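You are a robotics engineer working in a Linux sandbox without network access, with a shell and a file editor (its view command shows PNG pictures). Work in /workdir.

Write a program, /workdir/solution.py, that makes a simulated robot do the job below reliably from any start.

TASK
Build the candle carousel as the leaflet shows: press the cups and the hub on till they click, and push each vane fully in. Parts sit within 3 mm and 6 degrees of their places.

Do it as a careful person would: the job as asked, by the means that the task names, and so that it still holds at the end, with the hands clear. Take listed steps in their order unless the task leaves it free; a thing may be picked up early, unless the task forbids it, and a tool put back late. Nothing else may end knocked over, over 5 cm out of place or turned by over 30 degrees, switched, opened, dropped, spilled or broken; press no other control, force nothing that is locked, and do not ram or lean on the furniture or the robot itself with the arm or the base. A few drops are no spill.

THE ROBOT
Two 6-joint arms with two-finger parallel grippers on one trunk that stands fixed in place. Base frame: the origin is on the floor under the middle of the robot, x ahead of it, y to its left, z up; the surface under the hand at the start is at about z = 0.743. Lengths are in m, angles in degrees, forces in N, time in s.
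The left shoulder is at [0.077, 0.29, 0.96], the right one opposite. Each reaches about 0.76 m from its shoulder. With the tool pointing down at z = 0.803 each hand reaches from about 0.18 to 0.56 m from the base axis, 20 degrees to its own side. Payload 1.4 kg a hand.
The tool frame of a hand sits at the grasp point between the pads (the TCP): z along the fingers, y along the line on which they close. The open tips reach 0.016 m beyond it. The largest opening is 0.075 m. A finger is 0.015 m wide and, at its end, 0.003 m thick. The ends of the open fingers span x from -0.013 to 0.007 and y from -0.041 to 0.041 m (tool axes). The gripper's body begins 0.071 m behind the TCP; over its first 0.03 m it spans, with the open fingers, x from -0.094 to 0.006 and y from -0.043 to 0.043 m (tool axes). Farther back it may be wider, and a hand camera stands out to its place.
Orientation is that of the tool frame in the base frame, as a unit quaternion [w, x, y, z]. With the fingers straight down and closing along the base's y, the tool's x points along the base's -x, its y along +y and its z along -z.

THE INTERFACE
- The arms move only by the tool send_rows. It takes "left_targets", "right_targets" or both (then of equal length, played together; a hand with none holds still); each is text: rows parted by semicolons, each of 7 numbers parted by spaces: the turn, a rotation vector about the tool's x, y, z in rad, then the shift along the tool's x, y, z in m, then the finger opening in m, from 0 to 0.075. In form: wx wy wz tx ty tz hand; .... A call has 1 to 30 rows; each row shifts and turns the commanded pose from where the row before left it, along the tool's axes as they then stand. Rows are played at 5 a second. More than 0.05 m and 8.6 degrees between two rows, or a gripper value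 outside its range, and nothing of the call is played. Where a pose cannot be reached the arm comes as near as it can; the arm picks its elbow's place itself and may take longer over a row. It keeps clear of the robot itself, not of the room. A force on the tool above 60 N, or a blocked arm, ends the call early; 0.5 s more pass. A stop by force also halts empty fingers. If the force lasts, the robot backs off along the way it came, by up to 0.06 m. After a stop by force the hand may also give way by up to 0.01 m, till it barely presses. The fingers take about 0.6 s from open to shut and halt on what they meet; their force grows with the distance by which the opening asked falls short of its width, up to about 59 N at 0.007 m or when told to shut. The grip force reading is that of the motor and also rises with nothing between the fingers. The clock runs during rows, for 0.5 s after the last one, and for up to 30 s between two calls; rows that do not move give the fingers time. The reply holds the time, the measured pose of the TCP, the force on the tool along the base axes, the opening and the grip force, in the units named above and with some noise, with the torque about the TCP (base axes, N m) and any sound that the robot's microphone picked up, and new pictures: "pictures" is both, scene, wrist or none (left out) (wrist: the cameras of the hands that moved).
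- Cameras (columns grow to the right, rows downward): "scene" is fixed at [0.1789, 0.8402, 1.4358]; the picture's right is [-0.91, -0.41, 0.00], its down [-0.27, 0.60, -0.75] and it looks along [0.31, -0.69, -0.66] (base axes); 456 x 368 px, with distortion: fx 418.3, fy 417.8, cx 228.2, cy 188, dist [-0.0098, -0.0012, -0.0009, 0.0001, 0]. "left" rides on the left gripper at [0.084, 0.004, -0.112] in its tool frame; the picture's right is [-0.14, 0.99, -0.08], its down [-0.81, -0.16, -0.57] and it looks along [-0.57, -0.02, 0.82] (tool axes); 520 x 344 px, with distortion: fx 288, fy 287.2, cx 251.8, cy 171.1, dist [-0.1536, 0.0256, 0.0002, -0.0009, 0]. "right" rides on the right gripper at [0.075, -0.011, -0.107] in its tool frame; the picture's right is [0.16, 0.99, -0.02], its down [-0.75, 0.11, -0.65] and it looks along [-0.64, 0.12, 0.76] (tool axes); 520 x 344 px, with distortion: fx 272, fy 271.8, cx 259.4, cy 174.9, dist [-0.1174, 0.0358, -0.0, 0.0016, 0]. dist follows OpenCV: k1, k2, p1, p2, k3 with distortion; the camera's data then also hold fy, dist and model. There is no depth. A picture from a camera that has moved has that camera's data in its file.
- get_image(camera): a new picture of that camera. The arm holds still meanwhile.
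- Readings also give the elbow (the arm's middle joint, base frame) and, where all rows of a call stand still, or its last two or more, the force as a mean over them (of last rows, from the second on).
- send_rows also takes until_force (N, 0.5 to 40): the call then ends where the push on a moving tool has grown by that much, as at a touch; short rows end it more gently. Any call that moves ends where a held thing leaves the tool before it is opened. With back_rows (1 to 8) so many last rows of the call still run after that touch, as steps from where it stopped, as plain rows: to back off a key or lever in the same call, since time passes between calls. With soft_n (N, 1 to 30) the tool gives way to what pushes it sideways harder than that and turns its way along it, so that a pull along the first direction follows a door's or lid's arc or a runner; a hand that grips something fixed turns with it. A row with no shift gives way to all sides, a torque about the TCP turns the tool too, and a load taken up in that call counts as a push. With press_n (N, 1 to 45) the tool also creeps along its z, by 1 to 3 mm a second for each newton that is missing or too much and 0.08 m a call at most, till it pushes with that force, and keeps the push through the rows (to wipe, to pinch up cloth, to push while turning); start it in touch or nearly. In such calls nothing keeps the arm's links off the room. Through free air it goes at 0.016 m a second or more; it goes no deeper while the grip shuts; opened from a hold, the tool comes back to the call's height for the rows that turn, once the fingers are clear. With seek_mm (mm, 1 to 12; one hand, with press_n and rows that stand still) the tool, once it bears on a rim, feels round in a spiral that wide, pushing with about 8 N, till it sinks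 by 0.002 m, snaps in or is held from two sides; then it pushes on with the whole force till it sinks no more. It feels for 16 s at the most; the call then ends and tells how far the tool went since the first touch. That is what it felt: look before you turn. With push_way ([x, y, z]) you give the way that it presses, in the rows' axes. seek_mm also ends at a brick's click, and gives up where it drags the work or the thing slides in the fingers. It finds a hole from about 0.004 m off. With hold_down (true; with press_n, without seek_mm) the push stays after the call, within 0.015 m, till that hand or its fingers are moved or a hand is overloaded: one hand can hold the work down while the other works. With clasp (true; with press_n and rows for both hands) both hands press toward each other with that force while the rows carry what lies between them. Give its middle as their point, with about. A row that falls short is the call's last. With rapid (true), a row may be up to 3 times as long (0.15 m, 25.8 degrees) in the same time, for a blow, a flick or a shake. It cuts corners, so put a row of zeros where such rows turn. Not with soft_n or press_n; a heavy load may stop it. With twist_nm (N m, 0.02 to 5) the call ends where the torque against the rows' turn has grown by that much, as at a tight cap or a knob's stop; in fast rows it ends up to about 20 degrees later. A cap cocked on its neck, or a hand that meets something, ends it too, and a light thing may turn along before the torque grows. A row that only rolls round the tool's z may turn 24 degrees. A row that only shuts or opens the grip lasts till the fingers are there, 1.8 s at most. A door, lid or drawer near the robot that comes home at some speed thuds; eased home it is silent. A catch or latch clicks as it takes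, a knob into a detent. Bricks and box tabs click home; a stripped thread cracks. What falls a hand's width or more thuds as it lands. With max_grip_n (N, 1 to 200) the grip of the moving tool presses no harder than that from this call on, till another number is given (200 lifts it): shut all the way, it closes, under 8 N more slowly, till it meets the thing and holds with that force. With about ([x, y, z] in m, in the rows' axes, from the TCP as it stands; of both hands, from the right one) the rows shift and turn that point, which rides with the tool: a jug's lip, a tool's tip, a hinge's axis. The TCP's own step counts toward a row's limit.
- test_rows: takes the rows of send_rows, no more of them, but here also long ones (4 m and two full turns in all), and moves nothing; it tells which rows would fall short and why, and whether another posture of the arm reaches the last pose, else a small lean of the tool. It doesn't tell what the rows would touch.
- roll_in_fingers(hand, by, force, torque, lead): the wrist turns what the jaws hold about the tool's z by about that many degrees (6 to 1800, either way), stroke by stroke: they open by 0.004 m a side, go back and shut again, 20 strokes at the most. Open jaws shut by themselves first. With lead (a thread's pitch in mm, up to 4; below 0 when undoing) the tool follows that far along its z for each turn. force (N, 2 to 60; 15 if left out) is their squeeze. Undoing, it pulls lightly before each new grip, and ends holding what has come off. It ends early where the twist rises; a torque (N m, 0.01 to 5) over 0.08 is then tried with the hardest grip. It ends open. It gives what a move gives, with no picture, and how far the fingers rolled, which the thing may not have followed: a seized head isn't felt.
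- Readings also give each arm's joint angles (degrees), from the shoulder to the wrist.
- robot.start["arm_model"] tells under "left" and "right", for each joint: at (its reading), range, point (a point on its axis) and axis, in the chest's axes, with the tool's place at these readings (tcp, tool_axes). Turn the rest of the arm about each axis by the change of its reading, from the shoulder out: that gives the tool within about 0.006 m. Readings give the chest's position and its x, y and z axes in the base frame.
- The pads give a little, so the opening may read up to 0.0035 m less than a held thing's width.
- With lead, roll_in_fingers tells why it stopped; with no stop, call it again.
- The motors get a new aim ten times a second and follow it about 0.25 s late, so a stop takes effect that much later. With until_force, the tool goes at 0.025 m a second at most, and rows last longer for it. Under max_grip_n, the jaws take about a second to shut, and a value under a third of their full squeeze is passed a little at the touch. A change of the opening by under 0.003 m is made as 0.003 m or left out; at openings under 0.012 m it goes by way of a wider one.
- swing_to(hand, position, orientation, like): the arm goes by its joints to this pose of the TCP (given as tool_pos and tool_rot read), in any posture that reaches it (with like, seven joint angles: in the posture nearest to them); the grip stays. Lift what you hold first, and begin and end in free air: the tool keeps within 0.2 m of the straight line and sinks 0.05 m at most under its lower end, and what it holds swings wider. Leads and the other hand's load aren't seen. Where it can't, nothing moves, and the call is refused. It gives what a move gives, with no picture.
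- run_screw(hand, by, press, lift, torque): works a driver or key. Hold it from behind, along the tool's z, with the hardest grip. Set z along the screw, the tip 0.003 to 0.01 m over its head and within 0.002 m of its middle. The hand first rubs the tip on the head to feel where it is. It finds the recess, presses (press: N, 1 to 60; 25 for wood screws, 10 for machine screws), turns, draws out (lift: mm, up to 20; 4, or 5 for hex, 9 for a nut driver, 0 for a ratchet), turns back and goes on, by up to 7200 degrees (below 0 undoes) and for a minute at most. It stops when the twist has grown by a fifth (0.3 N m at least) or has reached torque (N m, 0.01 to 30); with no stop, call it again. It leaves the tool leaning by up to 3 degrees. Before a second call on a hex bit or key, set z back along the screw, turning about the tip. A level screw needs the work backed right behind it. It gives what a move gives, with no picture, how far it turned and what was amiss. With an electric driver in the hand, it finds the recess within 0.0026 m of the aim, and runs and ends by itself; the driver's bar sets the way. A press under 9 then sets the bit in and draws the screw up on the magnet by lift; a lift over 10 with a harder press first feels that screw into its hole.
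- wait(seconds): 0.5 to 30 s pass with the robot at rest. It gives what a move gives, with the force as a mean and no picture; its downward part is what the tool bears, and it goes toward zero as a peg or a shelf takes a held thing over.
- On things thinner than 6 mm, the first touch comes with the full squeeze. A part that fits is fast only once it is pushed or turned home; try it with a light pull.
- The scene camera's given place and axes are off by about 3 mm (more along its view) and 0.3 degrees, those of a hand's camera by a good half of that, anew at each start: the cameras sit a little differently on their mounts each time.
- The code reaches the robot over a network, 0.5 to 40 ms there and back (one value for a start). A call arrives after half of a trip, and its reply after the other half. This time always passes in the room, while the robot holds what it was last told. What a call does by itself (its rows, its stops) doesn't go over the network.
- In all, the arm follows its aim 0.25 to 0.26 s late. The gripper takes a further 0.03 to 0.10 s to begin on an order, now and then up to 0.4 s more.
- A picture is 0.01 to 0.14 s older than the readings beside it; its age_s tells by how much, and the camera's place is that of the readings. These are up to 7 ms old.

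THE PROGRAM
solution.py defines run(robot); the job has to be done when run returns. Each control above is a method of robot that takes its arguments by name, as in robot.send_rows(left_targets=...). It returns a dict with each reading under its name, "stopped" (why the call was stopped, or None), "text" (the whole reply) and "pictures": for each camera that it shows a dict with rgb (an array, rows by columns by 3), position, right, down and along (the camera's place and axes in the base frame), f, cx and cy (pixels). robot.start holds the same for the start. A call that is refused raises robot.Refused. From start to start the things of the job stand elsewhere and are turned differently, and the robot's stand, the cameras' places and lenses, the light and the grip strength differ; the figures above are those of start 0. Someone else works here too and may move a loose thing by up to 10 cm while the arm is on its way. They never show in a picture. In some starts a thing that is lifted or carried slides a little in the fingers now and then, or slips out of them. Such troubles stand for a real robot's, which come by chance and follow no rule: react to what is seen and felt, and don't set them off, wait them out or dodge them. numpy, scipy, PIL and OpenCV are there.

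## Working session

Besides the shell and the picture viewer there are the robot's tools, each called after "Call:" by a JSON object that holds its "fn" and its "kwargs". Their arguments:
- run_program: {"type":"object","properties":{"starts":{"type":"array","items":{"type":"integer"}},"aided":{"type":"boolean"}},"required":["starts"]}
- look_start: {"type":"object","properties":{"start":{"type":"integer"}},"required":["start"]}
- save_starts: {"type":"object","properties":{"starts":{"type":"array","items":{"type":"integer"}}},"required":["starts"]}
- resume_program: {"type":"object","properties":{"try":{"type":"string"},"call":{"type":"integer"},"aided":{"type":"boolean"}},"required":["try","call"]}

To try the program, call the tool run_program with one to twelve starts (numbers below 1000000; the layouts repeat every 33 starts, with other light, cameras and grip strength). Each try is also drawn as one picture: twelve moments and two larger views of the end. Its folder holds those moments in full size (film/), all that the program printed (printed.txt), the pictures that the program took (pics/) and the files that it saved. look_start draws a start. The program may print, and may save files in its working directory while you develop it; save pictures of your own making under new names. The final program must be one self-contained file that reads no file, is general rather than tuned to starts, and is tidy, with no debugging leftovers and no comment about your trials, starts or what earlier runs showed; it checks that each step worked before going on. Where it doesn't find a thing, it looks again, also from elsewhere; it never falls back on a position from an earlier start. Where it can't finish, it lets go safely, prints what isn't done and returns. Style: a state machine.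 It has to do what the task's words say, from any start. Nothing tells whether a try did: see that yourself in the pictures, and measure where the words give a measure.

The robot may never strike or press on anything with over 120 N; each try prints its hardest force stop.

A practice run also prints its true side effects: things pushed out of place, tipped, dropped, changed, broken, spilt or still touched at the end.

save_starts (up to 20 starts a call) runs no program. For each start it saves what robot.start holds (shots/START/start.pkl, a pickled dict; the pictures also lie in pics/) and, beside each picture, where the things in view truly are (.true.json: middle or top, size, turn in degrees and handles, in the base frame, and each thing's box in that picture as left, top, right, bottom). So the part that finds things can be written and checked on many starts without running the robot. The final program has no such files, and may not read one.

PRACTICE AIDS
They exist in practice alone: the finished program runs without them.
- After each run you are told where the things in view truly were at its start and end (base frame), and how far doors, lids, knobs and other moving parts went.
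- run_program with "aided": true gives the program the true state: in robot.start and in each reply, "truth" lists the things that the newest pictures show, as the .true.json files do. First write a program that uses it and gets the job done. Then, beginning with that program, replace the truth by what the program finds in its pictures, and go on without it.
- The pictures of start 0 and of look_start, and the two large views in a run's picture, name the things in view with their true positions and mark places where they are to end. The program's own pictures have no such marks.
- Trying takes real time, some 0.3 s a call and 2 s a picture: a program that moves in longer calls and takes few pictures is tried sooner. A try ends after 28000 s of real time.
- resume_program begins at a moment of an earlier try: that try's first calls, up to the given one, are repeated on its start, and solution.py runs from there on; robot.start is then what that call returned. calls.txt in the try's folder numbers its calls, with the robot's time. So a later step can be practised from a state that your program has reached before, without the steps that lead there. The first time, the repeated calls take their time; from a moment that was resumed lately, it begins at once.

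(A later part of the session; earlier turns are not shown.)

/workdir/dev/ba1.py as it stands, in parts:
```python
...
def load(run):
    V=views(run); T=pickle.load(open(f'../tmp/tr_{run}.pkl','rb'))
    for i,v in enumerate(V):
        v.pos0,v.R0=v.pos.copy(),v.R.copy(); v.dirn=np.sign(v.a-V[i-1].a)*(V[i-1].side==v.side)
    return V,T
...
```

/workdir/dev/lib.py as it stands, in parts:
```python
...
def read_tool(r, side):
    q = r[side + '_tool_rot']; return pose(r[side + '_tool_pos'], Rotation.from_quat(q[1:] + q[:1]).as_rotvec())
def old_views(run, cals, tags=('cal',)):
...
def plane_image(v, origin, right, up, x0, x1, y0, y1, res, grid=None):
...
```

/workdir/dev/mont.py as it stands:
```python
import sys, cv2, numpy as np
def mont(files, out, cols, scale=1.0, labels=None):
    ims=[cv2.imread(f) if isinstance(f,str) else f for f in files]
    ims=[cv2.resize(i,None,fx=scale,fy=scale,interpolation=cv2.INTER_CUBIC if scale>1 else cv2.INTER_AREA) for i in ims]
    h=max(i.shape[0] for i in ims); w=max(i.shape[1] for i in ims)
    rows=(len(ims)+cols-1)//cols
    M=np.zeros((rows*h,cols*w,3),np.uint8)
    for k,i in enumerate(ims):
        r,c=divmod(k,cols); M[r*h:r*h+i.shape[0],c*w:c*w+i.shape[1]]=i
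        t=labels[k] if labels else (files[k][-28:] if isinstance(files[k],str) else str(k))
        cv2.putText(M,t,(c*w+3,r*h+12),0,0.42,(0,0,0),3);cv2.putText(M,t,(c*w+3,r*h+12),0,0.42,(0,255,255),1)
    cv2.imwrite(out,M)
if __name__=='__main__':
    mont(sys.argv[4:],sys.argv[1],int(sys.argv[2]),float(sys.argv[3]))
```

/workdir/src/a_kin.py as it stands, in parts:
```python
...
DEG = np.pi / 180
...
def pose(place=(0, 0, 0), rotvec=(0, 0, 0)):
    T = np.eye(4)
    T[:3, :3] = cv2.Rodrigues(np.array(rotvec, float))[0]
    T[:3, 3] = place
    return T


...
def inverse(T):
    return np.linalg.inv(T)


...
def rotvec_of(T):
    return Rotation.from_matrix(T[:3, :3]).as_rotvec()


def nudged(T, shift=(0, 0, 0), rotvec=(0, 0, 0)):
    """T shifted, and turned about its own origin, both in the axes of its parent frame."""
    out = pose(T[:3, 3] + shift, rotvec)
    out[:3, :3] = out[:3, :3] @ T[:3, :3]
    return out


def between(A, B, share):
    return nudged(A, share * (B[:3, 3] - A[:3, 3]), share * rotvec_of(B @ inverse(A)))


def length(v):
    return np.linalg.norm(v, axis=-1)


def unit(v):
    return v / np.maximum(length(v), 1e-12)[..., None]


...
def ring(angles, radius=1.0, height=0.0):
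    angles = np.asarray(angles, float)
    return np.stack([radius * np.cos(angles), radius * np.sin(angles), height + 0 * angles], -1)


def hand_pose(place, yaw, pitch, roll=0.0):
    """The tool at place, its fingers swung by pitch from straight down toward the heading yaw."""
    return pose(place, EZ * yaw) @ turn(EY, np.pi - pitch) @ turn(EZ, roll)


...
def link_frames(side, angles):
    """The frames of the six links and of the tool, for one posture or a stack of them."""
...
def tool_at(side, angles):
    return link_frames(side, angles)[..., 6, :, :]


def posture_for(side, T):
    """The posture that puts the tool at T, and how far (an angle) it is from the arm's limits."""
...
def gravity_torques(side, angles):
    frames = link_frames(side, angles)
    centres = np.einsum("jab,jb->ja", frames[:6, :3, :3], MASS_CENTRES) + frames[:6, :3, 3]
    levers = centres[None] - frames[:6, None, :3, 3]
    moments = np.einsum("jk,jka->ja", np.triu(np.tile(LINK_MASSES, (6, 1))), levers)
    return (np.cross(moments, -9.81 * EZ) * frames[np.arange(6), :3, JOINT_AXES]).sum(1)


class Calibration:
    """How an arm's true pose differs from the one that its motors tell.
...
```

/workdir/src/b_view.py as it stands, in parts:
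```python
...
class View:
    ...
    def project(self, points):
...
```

View /workdir/tmp/a.png

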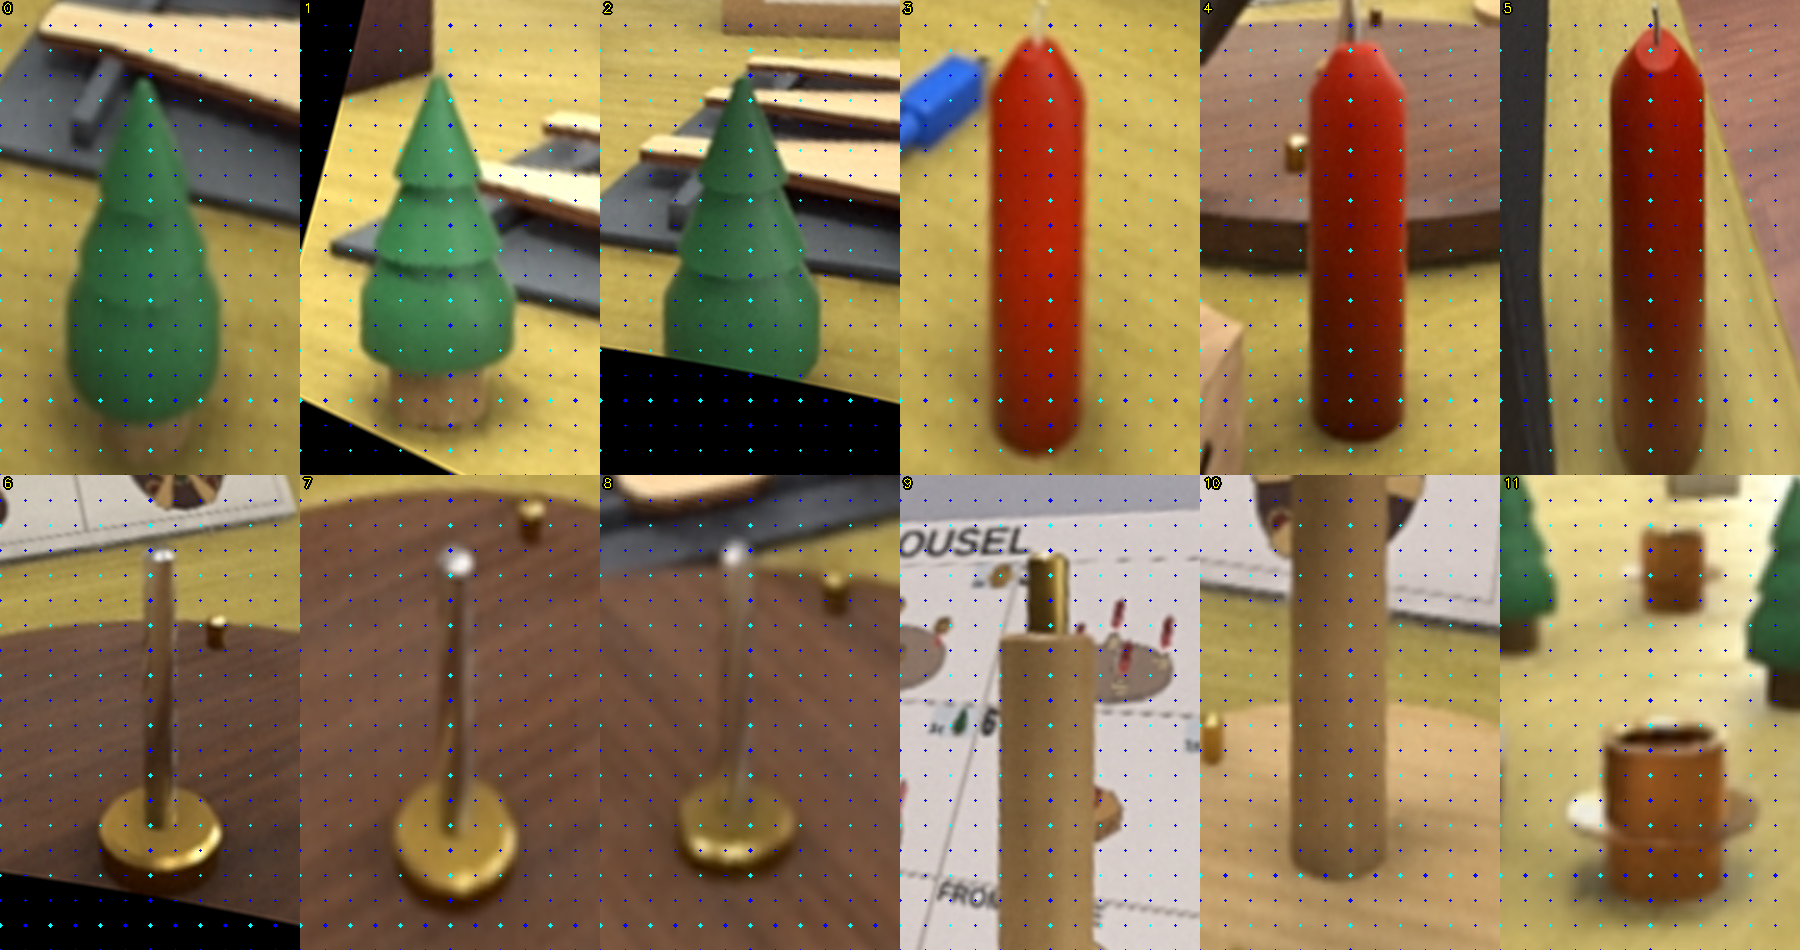

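```bash
cd /workdir
cat > dev/k1.py <<'EOF'
from lib import *
for run in ('007_start0','007_start4','007_start7'):
  for sd in SIDES:
    D=[];T=[];S=[];G=[];prev=np.zeros(6)
    for tag, side, cp, cR, r in pickle.load(open(f'/workdir/runs/{run}/log.pkl', 'rb')):
        if side!=sd or side+'_tool_pos' not in r: continue
        C=np.eye(4);C[:3,:3]=cR;C[:3,3]=cp
        a=posture_for(side,read_tool(r,side))[0]; c=posture_for(side,C)[0]
        fr=link_frames(side,a); ax=fr[np.arange(6),:3,JOINT_AXES]
        J=np.r_[np.cross(ax,fr[6,:3,3]-fr[:6,:3,3]).T,ax.T]
        D.append(c-a);T.append(J.T@np.r_[r[side+'_contact_force'],r[side+'_torque']]);S.append(np.sign(a-prev));prev=a;G.append(gravity_torques(side,a))
    D,T,S,G=map(np.array,(D,T,S,G))
    print(run,sd,len(D))
    for j in range(6):
        A=np.c_[D[:,j],np.ones(len(D))]; x=np.linalg.lstsq(A,T[:,j],rcond=None)[0]
        B=np.c_[S[:,j],np.ones(len(D)),G[:,j]]; y=np.linalg.lstsq(B,D[:,j]/DEG,rcond=None)[0]
        print('  J%d K %.1f c %.2f res %.3f (sd %.3f) | lag %.3f bias %.3f grav %.3f res %.3f'%(j+1,x[0],x[1],np.std(A@x-T[:,j]),T[:,j].std(),*y,np.std(B@y-D[:,j]/DEG)))
print(r['text'])
print({k:v for k,v in r.items() if k not in('pictures','text','truth')})
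EOF
cd dev && python3 k1.py
```

```text
007_start0 left 51
  J1 K -20.4 c 0.02 res 0.266 (sd 0.287) | lag 0.201 bias 0.009 grav 0.000 res 0.231
  J2 K 17.3 c 0.11 res 0.282 (sd 0.311) | lag 0.324 bias -0.078 grav 0.002 res 0.287
  J3 K -43.8 c 0.13 res 0.539 (sd 0.666) | lag 0.261 bias 0.847 grav -0.147 res 0.428
  J4 K 11.4 c 0.09 res 0.452 (sd 0.460) | lag 0.195 bias -0.002 grav -0.091 res 0.378
  J5 K 6.8 c 0.02 res 0.130 (sd 0.135) | lag 0.231 bias -0.179 grav -0.142 res 0.195
  J6 K -6.0 c -0.01 res 0.050 (sd 0.062) | lag 0.200 bias -0.052 grav -5.265 res 0.270
007_start0 right 44
  J1 K -7.3 c -0.05 res 0.234 (sd 0.236) | lag 0.108 bias -0.110 grav 0.000 res 0.203
  J2 K 15.7 c 0.03 res 0.274 (sd 0.291) | lag 0.267 bias 0.197 grav -0.014 res 0.255
  J3 K -30.1 c -0.04 res 0.642 (sd 0.678) | lag 0.145 bias -1.540 grav 0.251 res 0.386
  J4 K 8.6 c 0.00 res 0.462 (sd 0.465) | lag 0.104 bias 0.166 grav -0.010 res 0.316
  J5 K 2.3 c -0.03 res 0.092 (sd 0.093) | lag 0.249 bias 0.020 grav -0.376 res 0.176
  J6 K -5.8 c -0.03 res 0.069 (sd 0.081) | lag 0.322 bias -0.174 grav 4.089 res 0.259
007_start4 left 41
  J1 K -29.2 c -0.03 res 0.205 (sd 0.233) | lag 0.168 bias -0.028 grav 0.000 res 0.137
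  J2 K 17.6 c 0.06 res 0.296 (sd 0.320) | lag 0.371 bias -0.162 grav -0.012 res 0.178
  J3 K -85.2 c 0.51 res 0.489 (sd 0.696) | lag 0.205 bias 0.218 grav 0.026 res 0.259
  J4 K 20.5 c 0.08 res 0.472 (sd 0.486) | lag 0.182 bias -0.071 grav -0.158 res 0.239
  J5 K 3.3 c -0.00 res 0.101 (sd 0.103) | lag 0.220 bias 0.101 grav -0.641 res 0.195
  J6 K -4.9 c -0.00 res 0.058 (sd 0.066) | lag 0.283 bias -0.003 grav 17.126 res 0.202
007_start4 right 41
  J1 K -30.8 c 0.03 res 0.214 (sd 0.248) | lag 0.198 bias -0.067 grav 0.000 res 0.126
  J2 K 16.5 c -0.00 res 0.167 (sd 0.202) | lag 0.330 bias 0.104 grav 0.004 res 0.212
  J3 K -72.8 c -0.32 res 0.392 (sd 0.622) | lag 0.326 bias -0.390 grav 0.018 res 0.198
  J4 K 47.7 c -0.08 res 0.350 (sd 0.442) | lag 0.218 bias 0.218 grav -0.077 res 0.230
  J5 K -1.7 c 0.03 res 0.119 (sd 0.119) | lag 0.204 bias 0.087 grav -0.149 res 0.159
  J6 K -3.3 c -0.00 res 0.045 (sd 0.048) | lag 0.205 bias -0.030 grav -0.715 res 0.182
007_start7 left 41
  J1 K -20.9 c -0.10 res 0.196 (sd 0.203) | lag 0.113 bias -0.155 grav 0.000 res 0.086
  J2 K 23.9 c 0.04 res 0.283 (sd 0.334) | lag 0.370 bias -0.158 grav 0.018 res 0.175
  J3 K -83.4 c 0.05 res 0.402 (sd 0.722) | lag 0.308 bias -0.480 grav 0.091 res 0.274
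  J4 K 37.4 c 0.09 res 0.448 (sd 0.488) | lag 0.201 bias -0.012 grav -0.055 res 0.214
  J5 K 4.0 c -0.03 res 0.090 (sd 0.092) | lag 0.243 bias 0.068 grav -0.151 res 0.132
  J6 K -5.5 c -0.02 res 0.061 (sd 0.067) | lag 0.227 bias -0.112 grav -4.853 res 0.175
007_start7 right 41
  J1 K -2.6 c -0.05 res 0.222 (sd 0.223) | lag 0.175 bias -0.074 grav 0.000 res 0.118
  J2 K 18.5 c 0.07 res 0.224 (sd 0.260) | lag 0.396 bias 0.170 grav -0.028 res 0.184
  J3 K -60.9 c -0.08 res 0.477 (sd 0.677) | lag 0.363 bias -0.464 grav 0.062 res 0.272
  J4 K 32.9 c -0.07 res 0.428 (sd 0.488) | lag 0.315 bias 0.132 grav -0.061 res 0.244
  J5 K -1.2 c -0.02 res 0.084 (sd 0.084) | lag 0.181 bias 0.093 grav -0.459 res 0.142
  J6 K -5.7 c -0.01 res 0.037 (sd 0.044) | lag 0.176 bias -0.041 grav 4.907 res 0.163
time_s: 279.6
left_tool_pos: [0.3001, 0.4502, 0.9976]
left_tool_rot: [0.164, -0.253, 0.953, 0.043]
left_contact_force: [0.1, -0.3, -0.4]
left_mean force: [-0.03, -0.64, -0.98]
left_torque: [-0.02, -0.03, -0.06]
left_gripper_width: 0.0
left_grasp_force: 37.8
left_joint angles: [-32.1, -6.0, 0.0, 106.1, 60.4, 89.2, -2.3]
left_elbow: [0.054, 0.2961, 1.2231]
right_tool_pos: [0.3505, -0.149, 0.8983]
right_tool_rot: [0.241, -0.313, 0.883, 0.255]
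right_contact_force: [1.9, 0.5, 0.3]
right_mean force: [2.29, 0.99, 0.42]
right_torque: [-0.02, 0.05, -0.04]
right_gripper_width: 0.0
right_grasp_force: 41.2
right_joint angles: [14.2, 0.6, 0.0, 128.8, 22.2, 58.9, -16.8]
right_elbow: [0.0818, -0.2939, 1.2239]
right joints allow a turn about the tool's z of: [140.0, -100.0]
chest position: [0.0001, -0.0001, 0.9599]
chest axes: [[1.0, 0.0, 0.0], [0.0, 1.0, 0.0], [0.0, 0.0, 1.0]]
{'stopped': None, 'time_s': 279.6, 'left_tool_pos': [0.3001, 0.4502, 0.9976], 'left_tool_rot': [0.164, -0.253, 0.953, 0.043], 'left_contact_force': [0.1, -0.3, -0.4], 'left_mean force': [-0.03, -0.64, -0.98], 'left_torque': [-0.02, -0.03, -0.06], 'left_gripper_width': 0.0, 'left_grasp_force': 37.8, 'left_joint angles': [-32.1, -6.0, 0.0, 106.1, 60.4, 89.2, -2.3], 'left_elbow': [0.054, 0.2961, 1.2231], 'right_tool_pos': [0.3505, -0.149, 0.8983], 'right_tool_rot': [0.241, -0.313, 0.883, 0.255], 'right_contact_force': [1.9, 0.5, 0.3], 'right_mean force': [2.29, 0.99, 0.42], 'right_torque': [-0.02, 0.05, -0.04], 'right_gripper_width': 0.0, 'right_grasp_force': 41.2, 'right_joint angles': [14.2, 0.6, 0.0, 128.8, 22.2, 58.9, -16.8], 'right_elbow': [0.0818, -0.2939, 1.2239], "right joints allow a turn about the tool's z of": [140.0, -100.0], 'chest position': [0.0001, -0.0001, 0.9599], 'chest axes': [[1.0, 0.0, 0.0], [0.0, 1.0, 0.0], [0.0, 0.0, 1.0]]}
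```

```bash
cd /workdir && cat > dev/arm0.py <<'EOF'

import pickle
np.set_printoptions(precision=2, suppress=True, linewidth=200)
LOG = []
class Arm:
    def __init__(s, robot, side):
        s.robot, s.side = robot, side
        s.calibration = Calibration(side); s.play = np.zeros(6); s.angles = None
        s.take(robot.start); s.aim = s.read_tool; s.opening = 0.075
    def take(s, r):
        q = r[s.side + '_tool_rot']; s.r = r
        s.read_tool = pose(r[s.side + '_tool_pos'], Rotation.from_quat(list(q[1:]) + [q[0]]).as_rotvec())
        a = posture_for(s.side, s.read_tool)[0]
        if s.angles is not None: s.play = np.clip(s.play + (a - s.angles) / (0.135 * DEG), -1, 1)
        s.angles = a; s.width = r[s.side + '_gripper_width']; s.force = np.array(r[s.side + '_contact_force'])
    def swing(s, T, tag='swing'):
        q = Rotation.from_matrix(T[:3, :3]).as_quat()
        s.take(s.robot.swing_to(hand=s.side, position=list(T[:3, 3]), orientation=[q[3], q[0], q[1], q[2]])); s.aim = T
        LOG.append((tag, s.side, s.aim, s.r))
    def send(s, poses, tag='', opening=None, **k):
        if opening is not None: s.opening = opening
        rows = []
        for T in poses:
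            D = inverse(s.aim) @ T; n = int(max(length(D[:3, 3]) / 0.04, length(rotvec_of(D)) / 0.13)) + 1
            A = s.aim
            for i in range(n):
                N = between(A, T, (i + 1) / n); D = inverse(s.aim) @ N; s.aim = N
                rows.append(' '.join('%.7f' % x for x in [*rotvec_of(D), *D[:3, 3], s.opening]))
        for i in range(0, len(rows), 30):
            s.take(s.robot.send_rows(**{s.side + '_targets': ';'.join(rows[i:i + 30])}, **k))
        LOG.append((tag, s.side, s.aim, s.r))
        return s.r
    def joints(s, postures, tag='', **k): return s.send([tool_at(s.side, a) for a in postures], tag, **k)
def save(): pickle.dump(LOG, open('log.pkl', 'wb'))
EOF
cat > dev/e7.py <<'EOF'
def run(robot):
    import os
    print(os.path.exists('/workdir/tmp/cal2.pkl'), os.getcwd())
    R = Arm(robot, 'right')
    try:
        T = hand_pose((0.5, -0.36, 0.85), -0.1, 30 * DEG); R.swing(T); R.send([T], opening=0.0)
        a = posture_for('right', T)[0]
        steps = np.r_[np.arange(0, 1.21, 0.1), np.arange(1.1, -1.21, -0.1), np.arange(-1.1, 0.6, 0.1)]
        for x in steps: R.joints([a + x * DEG * np.array([1, 1, -1, 1, 1, 1])], 'loop')
        R.send([nudged(T, (0, 0, -0.08))], 'down')
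        for d in np.arange(0.084, 0.125, 0.004): R.send([nudged(T, (0, 0, -d))] * 3, 'press')
        for d in np.arange(0.12, 0.07, -0.008): R.send([nudged(T, (0, 0, -d))] * 3, 'release')
        P = nudged(T, (0, 0, -0.08)); R.send([P], 'up')
        R.send([P] * 15, 'press_n', press_n=20, push_way=list(-P[2, :3]))
        R.send([P] * 3, 'after'); R.send([nudged(P, (0, 0, 0.03))] * 3, 'lift'); R.swing(nudged(P, (0, 0, 0.03)))
        R.send([P], 'up')
        R.send([nudged(P, (0, 0, -0.03))], 'until', until_force=5)
        R.send([R.aim] * 3, 'after'); R.send([P] * 3, 'lift'); R.swing(P)
        R.send([P] * 15, 'seek', press_n=15, seek_mm=3, push_way=list(-P[2, :3]))
        R.send([P] * 3, 'after'); R.swing(R.read_tool); R.swing(nudged(P, (0, 0, 0.03)))
    finally: save()
EOF
cat src/a_kin.py dev/arm0.py dev/e7.py > solution.py
```

```text
(no output)
```

Call:
{"fn": "run_program", "kwargs": {"starts": [0]}}

```text
start 0: the program ran to its end; ended at 98 s after 89 calls; force stops 0; side effects: none; picture: runs/010_start0/film.png
truly, at the start (base frame, m): carousel foot middle [0.483, 0.079, 0.778], turned -70.0 degrees; carousel spindle middle [0.631, -0.128, 0.84], turned -159.0 degrees; little fir middle [0.321, 0.012, 0.772], turned 152.0 degrees; little fir middle [0.368, -0.139, 0.772], turned -95.0 degrees; little fir middle [0.44, -0.233, 0.772], turned -125.0 degrees; red candle middle [0.299, 0.369, 0.775], turned 165.0 degrees; red candle middle [0.667, 0.072, 0.775], turned 104.0 degrees; red candle middle [0.298, 0.474, 0.775], turned -37.0 degrees; red candle middle [0.322, -0.092, 0.775], turned 118.0 degrees; fan vane middle [0.433, 0.466, 0.758], turned -91.0 degrees; fan vane middle [0.499, 0.465, 0.758], turned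 -91.0 degrees; fan vane middle [0.565, 0.464, 0.758], turned -91.0 degrees; fan vane middle [0.43, 0.332, 0.758], turned -91.0 degrees; fan vane middle [0.497, 0.331, 0.758], turned -91.0 degrees; fan vane middle [0.563, 0.33, 0.758], turned -91.0 degrees; candle cup middle [0.3, 0.134, 0.756], turned 66.0 degrees
truly, at the end (base frame, m): carousel foot middle [0.483, 0.079, 0.778], turned -70.0 degrees; carousel spindle middle [0.631, -0.128, 0.84], turned -159.0 degrees; little fir middle [0.321, 0.012, 0.772], turned 152.0 degrees; little fir middle [0.368, -0.139, 0.772], turned -95.0 degrees; little fir middle [0.44, -0.233, 0.772], turned -125.0 degrees; red candle middle [0.299, 0.369, 0.775], turned 165.0 degrees; red candle middle [0.667, 0.072, 0.775], turned 104.0 degrees; red candle middle [0.298, 0.474, 0.775], turned -37.0 degrees; red candle middle [0.322, -0.092, 0.775], turned 118.0 degrees; fan vane middle [0.433, 0.466, 0.758], turned -91.0 degrees; fan vane middle [0.499, 0.465, 0.758], turned -91.0 degrees; fan vane middle [0.565, 0.464, 0.758], turned -91.0 degrees; fan vane middle [0.43, 0.332, 0.758], turned -91.0 degrees; fan vane middle [0.497, 0.331, 0.758], turned -91.0 degrees; fan vane middle [0.563, 0.33, 0.758], turned -91.0 degrees; candle cup middle [0.3, 0.134, 0.756], turned 66.0 degrees
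True /workdir/runs/010_start0
```

```bash
cd /workdir && cat > dev/k2.py <<'EOF'
from lib import *
L=pickle.load(open('/workdir/runs/010_start0/log.pkl','rb'))
a0=posture_for('right',L[0][2])[0]
for i,(tag,side,C,r) in enumerate(L):
    T=read_tool(r,side);a=posture_for(side,T)[0]; c=posture_for(side,C)[0]
    fr=link_frames(side,a); ax=fr[np.arange(6),:3,JOINT_AXES]
    J=np.r_[np.cross(ax,fr[6,:3,3]-fr[:6,:3,3]).T,ax.T]
    tau=J.T@np.r_[r[side+'_contact_force'],r[side+'_torque']]
    if tag=='loop':
        if i%2==0: print('loop %.1f'%((c-a0)[0]/DEG),(a-a0)/DEG*[1,1,-1,1,1,1],tau*[1,1,-1,1,1,1])
    else: print(tag,'t%.1f'%r['time_s'],T[:3,3]*1000,'rot',rotvec_of(T@inverse(C))/DEG,'d',(c-a)/DEG,'tau',tau,'F',r[side+'_contact_force'],r['stopped'] or '',{k:v for k,v in r.items() if k not in L[1][3] and 'mean' not in k and 'allow' not in k})
EOF
cd dev && python3 k2.py
```

```text
swing t1.3 [ 502.8 -361.9  855.1] rot [-0.4  -0.64 -0.42] d [ 0.04  0.35  0.51 -0.17  0.46 -0.18] tau [-0.28 -0.19  0.4   0.43 -0.15  0.02] F [-2.0, -0.2, 1.1]  {}
 t2.5 [ 500.9 -361.3  852. ] rot [-0.17 -0.4  -0.36] d [ 0.08  0.26 -0.04  0.2   0.24 -0.19] tau [-0.4  -0.3  -0.55 -0.35 -0.14 -0.01] F [1.1, -1.0, 0.3]  {}
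loop 0.0 [-0.07 -0.25 -0.05 -0.23 -0.24  0.2 ] [-0.02  0.1  -0.26  0.15  0.01  0.03]
loop 0.2 [ 0.25 -0.19 -0.01 -0.15 -0.35  0.25] [ 0.07 -0.11 -0.09  0.11  0.01 -0.02]
loop 0.4 [ 0.23  0.07  0.05 -0.04  0.36  0.17] [ 0.05  0.35 -0.45  0.23  0.01 -0.  ]
loop 0.6 [0.53 0.5  0.8  0.77 0.4  0.47] [-0.13  0.74 -1.15  0.61 -0.07 -0.06]
loop 0.8 [0.76 0.46 0.77 0.78 0.51 0.73] [-0.06  0.48  0.11 -0.3  -0.07 -0.07]
loop 1.0 [0.81 0.62 0.9  0.88 0.67 0.94] [-0.23 -0.14  0.01  0.04 -0.09  0.01]
loop 1.2 [1.05 1.02 1.07 1.14 0.88 1.11] [ 0.14  0.34 -0.5   0.25  0.04 -0.06]
loop 1.0 [0.94 1.01 1.18 1.26 0.9  1.12] [-0.62  0.4  -0.6   0.3  -0.23 -0.04]
loop 0.8 [0.76 0.93 1.11 1.04 0.76 1.02] [ 0.01 -0.41  1.11 -0.71 -0.02  0.01]
loop 0.6 [0.53 1.1  1.4  1.38 0.74 0.78] [ 0.18 -0.09  0.5  -0.36  0.05  0.05]
loop 0.4 [0.38 0.74 0.19 0.27 0.61 0.61] [-0.04 -0.03  0.72 -0.54 -0.04 -0.01]
loop 0.2 [0.35 0.7  0.26 0.4  0.44 0.4 ] [ 0.01  0.86 -2.1   1.27  0.04  0.02]
loop 0.0 [ 0.17  0.3  -0.18 -0.39  0.24  0.2 ] [ 0.27  0.    0.36 -0.29  0.13  0.03]
loop -0.2 [-0.04  0.33 -0.09 -0.34  0.13 -0.04] [ 0.12  0.28  0.01 -0.12  0.11  0.07]
loop -0.4 [-0.1   0.13 -0.11 -0.36 -0.52 -0.15] [-0.53 -0.07  0.82 -0.59 -0.16 -0.04]
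loop -0.6 [-0.34 -0.12 -0.3  -0.42 -0.53 -0.28] [ 0.   -0.18  1.43 -1.07  0.02  0.  ]
loop -0.8 [-0.41 -0.39 -0.74 -0.73 -0.82 -0.42] [ 0.6   0.79 -1.52  0.85  0.23  0.04]
loop -1.0 [-0.66 -0.45 -0.69 -0.64 -0.88 -0.81] [-0.38 -1.12  1.34 -0.58 -0.06  0.04]
loop -1.2 [-1.01 -0.87 -1.34 -1.39 -0.95 -0.92] [ 0.31 -0.42  1.37 -0.87  0.15  0.02]
loop -1.0 [-0.89 -0.9  -1.47 -1.46 -1.01 -0.82] [ 0.21  0.38 -0.56  0.27  0.07 -0.  ]
loop -0.8 [-0.73 -0.92 -1.48 -1.45 -1.06 -0.79] [ 0.09  1.17 -1.23  0.5   0.04 -0.04]
loop -0.6 [-0.71 -0.7  -0.92 -0.98 -0.86 -0.72] [ 0.06  0.   -0.4   0.29  0.04  0.03]
loop -0.4 [-0.46 -0.52 -0.64 -0.74 -0.6  -0.64] [-0.21  0.81 -1.96  1.2  -0.08 -0.01]
loop -0.2 [-0.22 -0.54 -0.69 -0.75 -0.54 -0.26] [-0.12 -0.26  0.17 -0.02 -0.03 -0.07]
loop -0.0 [-0.14 -0.54 -0.65 -0.7  -0.33 -0.25] [-0.02  0.36 -0.62  0.32 -0.   -0.02]
loop 0.2 [ 0.03 -0.14  0.28  0.33 -0.01 -0.  ] [ 0.02 -0.14  0.39 -0.24 -0.03 -0.02]
loop 0.4 [ 0.37 -0.16  0.11  0.12  0.05  0.35] [-0.09 -0.33  0.1   0.07 -0.06 -0.05]
down t43.7 [ 499.5 -361.9  771. ] rot [ 0.15 -0.2  -0.16] d [ 0.33  0.26 -0.25  0.16 -0.23  0.06] tau [ 0.19 -0.97 -0.67 -0.19  0.07  0.07] F [0.4, 0.5, 2.3]  {}
press t44.9 [ 498.8 -361.   766.2] rot [ 0.13  0.06 -0.05] d [ 0.21  0.16 -0.21 -0.03 -0.18  0.08] tau [-0.35  0.32  0.72  0.42 -0.16 -0.04] F [-1.9, -0.5, 0.1]  {}
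press t46.0 [ 498.9 -361.   763.3] rot [ 0.13  0.17 -0.05] d [ 0.2   0.27 -0.02 -0.44 -0.17  0.08] tau [-0.07 -0.21 -0.09  0.   -0.02  0.02] F [-0.1, -0.1, 0.6]  {}
press t47.1 [ 499.9 -360.4  759. ] rot [ 0.12 -0.05 -0.05] d [ 0.11  0.18 -0.03 -0.11 -0.14 -0.02] tau [-0.11 -0.7  -0.37 -0.08 -0.03  0.01] F [-0.2, -0.2, 1.8]  {}
press t48.3 [ 500.3 -361.   755.9] rot [ 0.12 -0.05 -0.05] d [ 0.18  0.24  0.13 -0.34 -0.18  0.05] tau [ 0.17  0.11  0.12  0.07  0.09 -0.01] F [-0.1, 0.3, -0.1]  {}
press t49.4 [ 500.1 -360.8  754.8] rot [ 0.12 -0.05 -0.05] d [ 0.16  0.74  0.11 -0.81 -0.17  0.03] tau [-0.05 -0.84  0.21  0.32 -0.02 -0.02] F [-2.5, 0.2, 3.2]  {}
press t50.6 [ 500.1 -360.8  754.6] rot [0.1  0.06 0.06] d [ 0.16  1.3   0.3  -1.68 -0.18  0.14] tau [-0.65 -1.85  0.3   0.57 -0.22 -0.07] F [-5.2, -0.8, 6.7]  {}
press t51.7 [ 500.1 -360.7  754.4] rot [0.1  0.06 0.06] d [ 0.14  1.92  0.34 -2.34 -0.18  0.13] tau [-0.25 -2.06  0.74  0.89 -0.07 -0.01] F [-7.1, 0.4, 8.1]  {}
press t52.8 [ 500.2 -360.6  754.3] rot [0.1  0.06 0.06] d [ 0.12  2.54  0.4  -3.02 -0.17  0.11] tau [-0.21 -3.2   0.24  0.79 -0.01 -0.03] F [-7.8, 0.5, 11.1]  {}
press t54.0 [ 500.2 -360.6  754.1] rot [0.1  0.06 0.06] d [ 0.12  3.17  0.42 -3.66 -0.17  0.11] tau [ 0.05 -3.82  0.26  0.93  0.07  0.  ] F [-9.1, 1.3, 13.2]  {}
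press t55.1 [ 500.2 -360.7  753.9] rot [-0.01  0.06  0.03] d [ 0.09  3.81  0.41 -4.29 -0.04  0.11] tau [ 0.12 -5.22 -0.12  0.96  0.05 -0.01] F [-10.7, 1.7, 17.3]  {}
press t56.3 [ 500.2 -360.6  753.8] rot [-0.01  0.06  0.03] d [ 0.08  4.47  0.4  -4.93 -0.03  0.1 ] tau [-0.2  -5.47 -0.02  1.11 -0.01 -0.  ] F [-11.6, 1.1, 18.4]  {}
release t57.4 [ 500.2 -360.6  753.9] rot [-0.01  0.06  0.03] d [ 0.08  3.81  0.41 -4.28 -0.03  0.1 ] tau [-0.56 -5.32 -0.61  0.75 -0.15 -0.02] F [-9.2, 0.0, 17.1]  {}
release t58.5 [ 500.2 -360.6  754.3] rot [-0.01  0.06  0.03] d [ 0.08  2.55  0.39 -3.   -0.03  0.1 ] tau [-0.2  -3.84 -0.51  0.53 -0.11 -0.05] F [-6.3, 0.4, 12.3]  {}
release t59.7 [ 500.2 -360.5  754.7] rot [-0.01  0.06  0.03] d [ 0.06  1.31  0.31 -1.69 -0.03  0.09] tau [-0.07 -2.64 -0.79  0.07 -0.05 -0.08] F [-2.8, 0.1, 7.7]  {}
release t60.8 [ 500.2 -360.8  754.9] rot [-0.01  0.06  0.03] d [ 0.1   0.07  0.19 -0.32 -0.05  0.13] tau [ 0.34 -0.99 -0.3   0.06  0.13 -0.  ] F [-0.8, 0.8, 3.0]  {}
release t62.0 [ 497.2 -360.7  756.5] rot [ 0.16  0.75 -0.05] d [ 0.17 -0.74  0.01 -0.03 -0.11  0.08] tau [-0.05  0.58  0.39  0.1  -0.   -0.01] F [-0.2, -0.1, -1.4]  {}
release t63.1 [ 498.3 -360.8  765.4] rot [ 0.15  0.42 -0.05] d [ 0.18 -0.63 -0.08  0.27 -0.14  0.07] tau [-0.37  0.3   0.34  0.15 -0.12 -0.04] F [-0.7, -0.8, -0.5]  {}
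release t64.3 [ 498.  -359.4  774.5] rot [0.12 0.53 0.06] d [-0.02 -0.42 -0.08 -0.05 -0.06  0.01] tau [ 0.01  0.44  0.35  0.11  0.05 -0.01] F [-0.3, 0.0, -1.0]  {}
up t65.0 [ 501.2 -360.5  773.7] rot [-0.03 -0.3   0.03] d [ 0.06  0.47  0.14 -0.31 -0.05  0.07] tau [ 0.22 -0.65 -1.19 -0.63  0.09  0.06] F [2.9, 0.2, 0.4]  {}
press_n t68.5 [ 501.1 -360.5  753.7] rot [-0.02 -0.19  0.03] d [ 0.05 -2.6  -0.34  3.12 -0.04  0.07] tau [-0.2  -6.7  -0.76  0.87 -0.04 -0.02] F [-11.6, 1.1, 21.3]  {}
after t69.7 [ 501.1 -360.5  753.7] rot [-0.02 -0.19  0.03] d [ 0.05 -2.6  -0.34  3.12 -0.04  0.07] tau [-0.33 -6.57 -0.48  1.05 -0.09 -0.08] F [-12.3, 0.8, 21.4]  {}
lift t70.8 [ 501.2 -360.2  754.8] rot [-0.03 -0.3   0.03] d [ 0.01 -6.61 -1.86  8.77 -0.03  0.03] tau [-0.26 -1.32 -1.31 -0.55 -0.13 -0.02] F [1.8, -0.8, 2.4]  {}
swing t71.6 [ 500.1 -360.3  797.2] rot [-0.    0.29  0.03] d [ 0.03 -0.54  0.24  0.02  0.01  0.07] tau [ 0.29  0.51 -0.13 -0.32  0.08 -0.01] F [1.6, 0.4, -2.1]  {}
up t72.4 [ 500.7 -360.5  773.4] rot [-0.02 -0.05  0.03] d [ 0.06  0.4   0.29 -0.64 -0.03  0.08] tau [-0.2  -0.44 -0.09  0.1  -0.07  0.02] F [-0.6, -0.3, 1.5]  {}
until t74.2 [ 500.8 -361.7  754.6] rot [ 0.01 -0.08 -0.09] d [ 0.22  2.21  0.43 -2.57 -0.09  0.11] tau [-0.11 -1.36 -1.22 -0.47 -0.06  0.  ] F [1.5, -0.4, 2.7] stopped in row 1 (right hand): the force on the tool changed by as much as was asked; the commanded pose now lies on the row's line, as far along as the tool got {'stopped in row 1 (right hand)': "the force on the tool changed by as much as was asked; the commanded pose now lies on the row's line, as far along as the tool got"}
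after t75.3 [ 501.3 -360.6  754.7] rot [-0.02 -0.19  0.03] d [ 0.06  2.21  0.4  -2.43 -0.05  0.08] tau [-0.36 -0.56 -0.44 -0.23 -0.1  -0.01] F [0.1, -0.8, 1.0]  {}
lift t76.4 [ 497.3 -360.4  779.9] rot [ 0.02  0.17 -0.08] d [ 0.1   1.8  -0.17 -1.8  -0.01  0.02] tau [0.51 0.47 0.46 0.2  0.18 0.08] F [-0.4, 1.3, -0.9]  {}
swing t77.2 [ 501.1 -360.1  774. ] rot [-0.07 -0.52  0.14] d [ 0.01  0.64 -0.17  0.05 -0.08  0.13] tau [ 0.36 -0.51 -0.39 -0.12  0.14  0.01] F [0.4, 0.7, 1.2]  {}
seek t95.7 [ 501.2 -361.7  754.1] rot [-0.28 -0.65 -0.86] d [ 0.04 -2.38 -0.86  3.93  0.58 -0.62] tau [ 0.14 -3.81 -0.48  0.4   0.06 -0.04] F [-6.5, 1.1, 11.9]  {'the right tool went since the first touch': [0.0004, 0.0, 0.0]}
after t96.9 [ 501.2 -361.6  754.1] rot [-0.28 -0.65 -0.86] d [ 0.02 -2.38 -0.86  3.93  0.59 -0.63] tau [ 0.12 -3.63 -0.58  0.32  0.03 -0.03] F [-5.7, 1.0, 11.2]  {}
swing t97.7 [ 501.4 -360.6  754.9] rot [ 0.04 -0.11  0.25] d [-0.09  0.16 -0.09  0.04 -0.13  0.11] tau [-0.27  0.39  0.64  0.32 -0.1  -0.02] F [-1.5, -0.4, -0.3]  {}
swing t98.5 [ 499.5 -359.5  797.6] rot [-0.11  0.07 -0.47] d [-0.17 -0.24 -0.25  0.45  0.43 -0.49] tau [0.69 1.06 0.51 0.03 0.25 0.03] F [0.8, 1.4, -2.9]  {}
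```

```bash
cd /workdir
cat > dev/m3.py <<'EOF'
from lib import *
cal = pickle.load(open('/workdir/tmp/cal2.pkl','rb'))
cals = {s: Calibration(s) for s in SIDES}
for s in SIDES: cals[s].values = cal[4][s]
V = old_views('009_start4', cals)
k=1.0625
def side(i, p, w, z0, z1, res):
    v = V[i]; p = np.array(p); d = unit((p - v.eye) * (1,1,0)); r = np.cross(d, EZ)
    return plane_image(v, p, r*k, EZ*k, -w, w, z0, z1, res, 0.005)
def top(i,p,yaw,w,h,res): return plane_image(V[i], np.array(p), ring(yaw*DEG)*k, ring((yaw+90)*DEG)*k, -w,w,-h,h,res,0.005)
z=0.746
ims=[top(0,(0.49,0.327,0.764),-86,.06,.05,.0002), top(1,(0.49,0.327,0.764),-86,.06,.05,.0002), top(2,(0.355,0.29,z+.03),-90,.06,.05,.0002), top(3,(0.355,0.29,z+.03),-90,.06,.05,.0002), side(5,(0.355,0.29,z),.06,-.03,.07,.0002), side(6,(0.355,0.29,z),.06,-.03,.07,.0002)]
mont(ims,'/workdir/tmp/a.png',3,1)
EOF
cd dev && python3 m3.py
```

```text
(no output)
```

View /workdir/tmp/a.png

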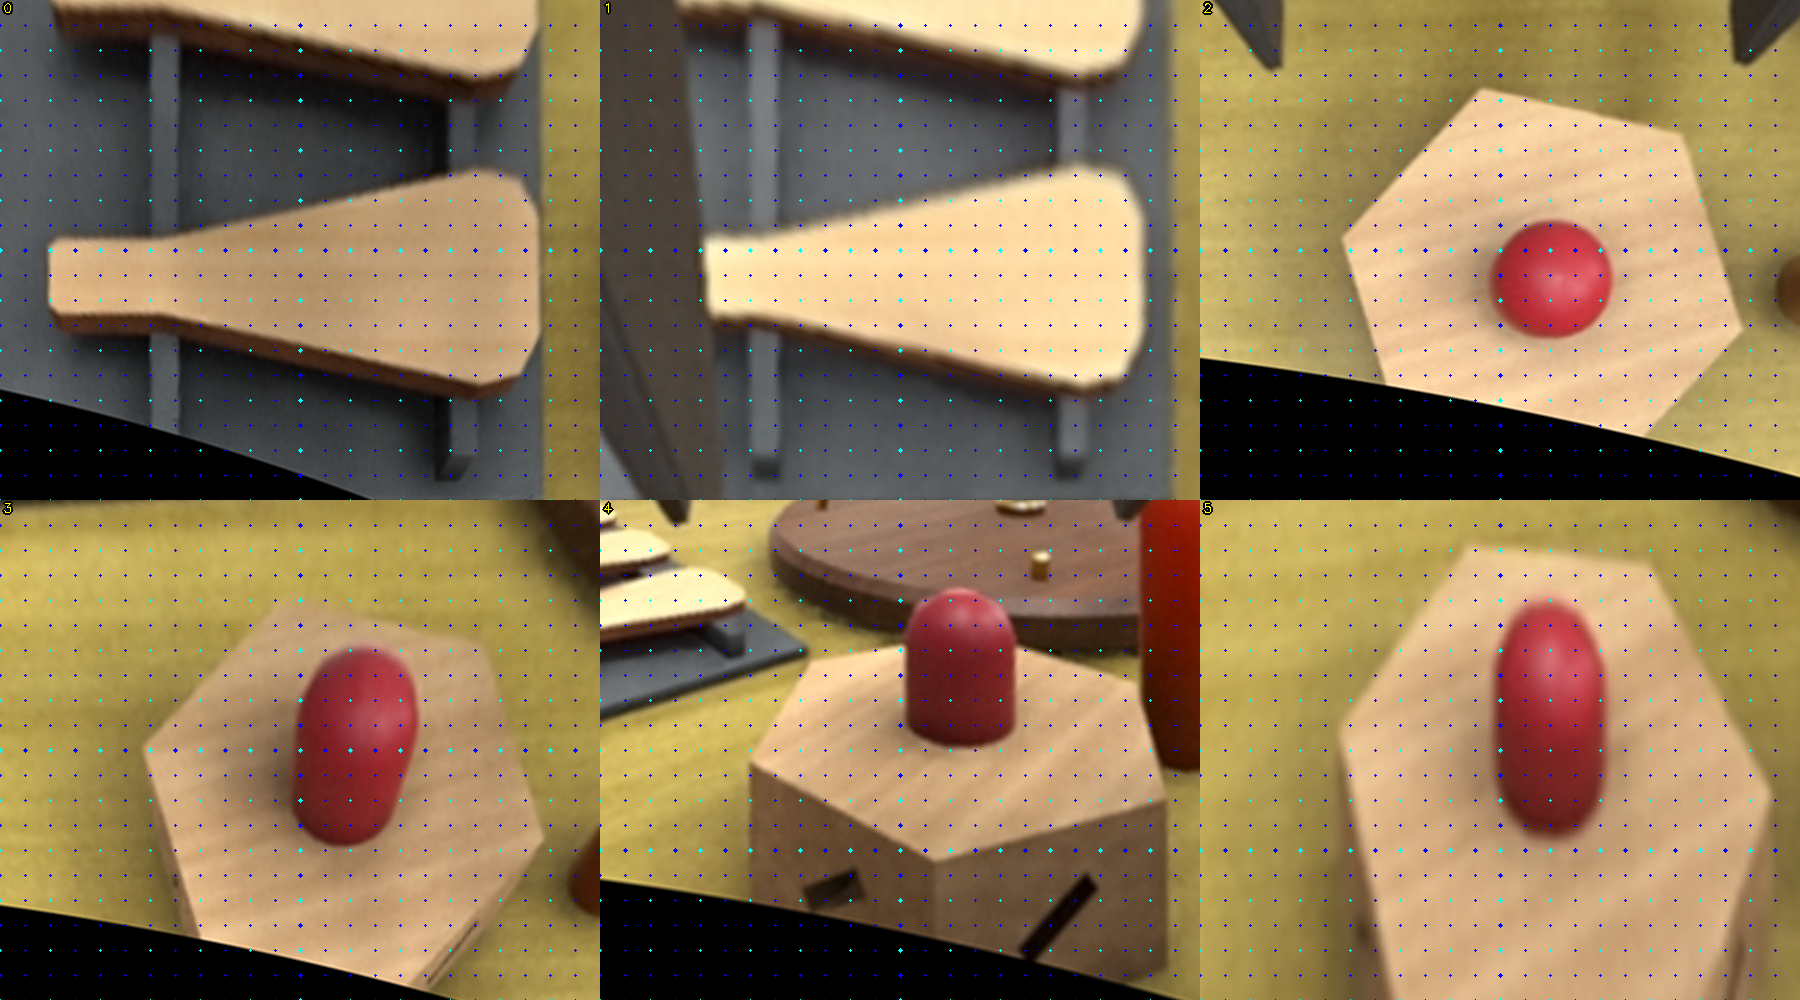

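```bash
cd /workdir && cat > dev/m4.py <<'EOF'
from lib import *
from scipy.optimize import least_squares
cal = pickle.load(open('/workdir/tmp/cal2.pkl','rb'))
cals = {s: Calibration(s) for s in SIDES}
for s in SIDES: cals[s].values = cal[4][s]
V = old_views('009_start4', cals)
k=1.0625; z=0.746
# hexagon corners picked in the rectified pictures
def P(i,px,py): return np.array((0.355,0.29,z+.03))+ring(-90*DEG)*k*(px-300)*.0002+ring(0)*k*(250-py)*.0002
obs=[(2,0,P(2,281,88)),(2,1,P(2,142,240)),(2,5,P(2,484,135)),(2,4,P(2,544,329)),(3,1,P(3,143,248)),(3,4,P(3,545,338))]
def S(i,px,py):
    p=np.array((0.355,0.29,z)); d=unit((p-V[i].eye)*(1,1,0)); return p+np.cross(d,EZ)*k*(px-300)*.0002+EZ*k*(350-py)*.0002
obs+=[(5,2,S(5,150,263)),(5,3,S(5,337,361)),(5,4,S(5,566,298)),(5,1,S(5,208,161)),(6,1,S(6,139,233)),(6,4,S(6,572,293)),(6,0,S(6,266,46))]
def f(x): return np.concatenate([V[i].project(x[:3]+ring(x[3]+c*60*DEG,x[4]))-V[i].project(p) for i,c,p in obs])
r=least_squares(f,[0.35,0.28,0.776,0.3,0.044]); x=r.x; print(x*1000,x[3]/DEG,x[4]/k*1000,(x[2]-z)/k*1000,r.fun)
def face(i,c):
    a=x[3]+(c+.5)*60*DEG; return plane_image(V[i],x[:3]+ring(a,x[4]*.866),ring(a+90*DEG)*k,EZ*k,-.03,.03,-.04,.01,.0001,0.005)
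def side(i, p, w, z0, z1, res):
    v = V[i]; p = np.array(p); d = unit((p - v.eye) * (1,1,0)); r = np.cross(d, EZ)
    return plane_image(v, p, r*k, EZ*k, -w, w, z0, z1, res, 0.005)
mont([face(5,3),face(6,2),face(4,3),side(5,x[:3],.03,-.01,.04,.0001),side(26,(0.4245,-0.3415,z),.03,-.01,.04,.0001),side(22,(0.608,-0.098,z),.075,-.06,.065,.00025)],'/workdir/tmp/a.png',3,1)
EOF
cd dev && python3 m4.py
```

```text
[353.19 285.81 773.34  21.25  39.98] 1.2172846424522705 37.62685656690881 25.734928356275645 [-10.27   6.31  -1.75  26.17  -0.35  -9.74  19.44 -12.61  -3.49  18.2   19.27 -10.95 -28.76 -15.64 -37.09  19.6   22.63  21.6   21.32 -24.44  -1.22  11.91  11.61  -5.84  -6.14   3.67]
```

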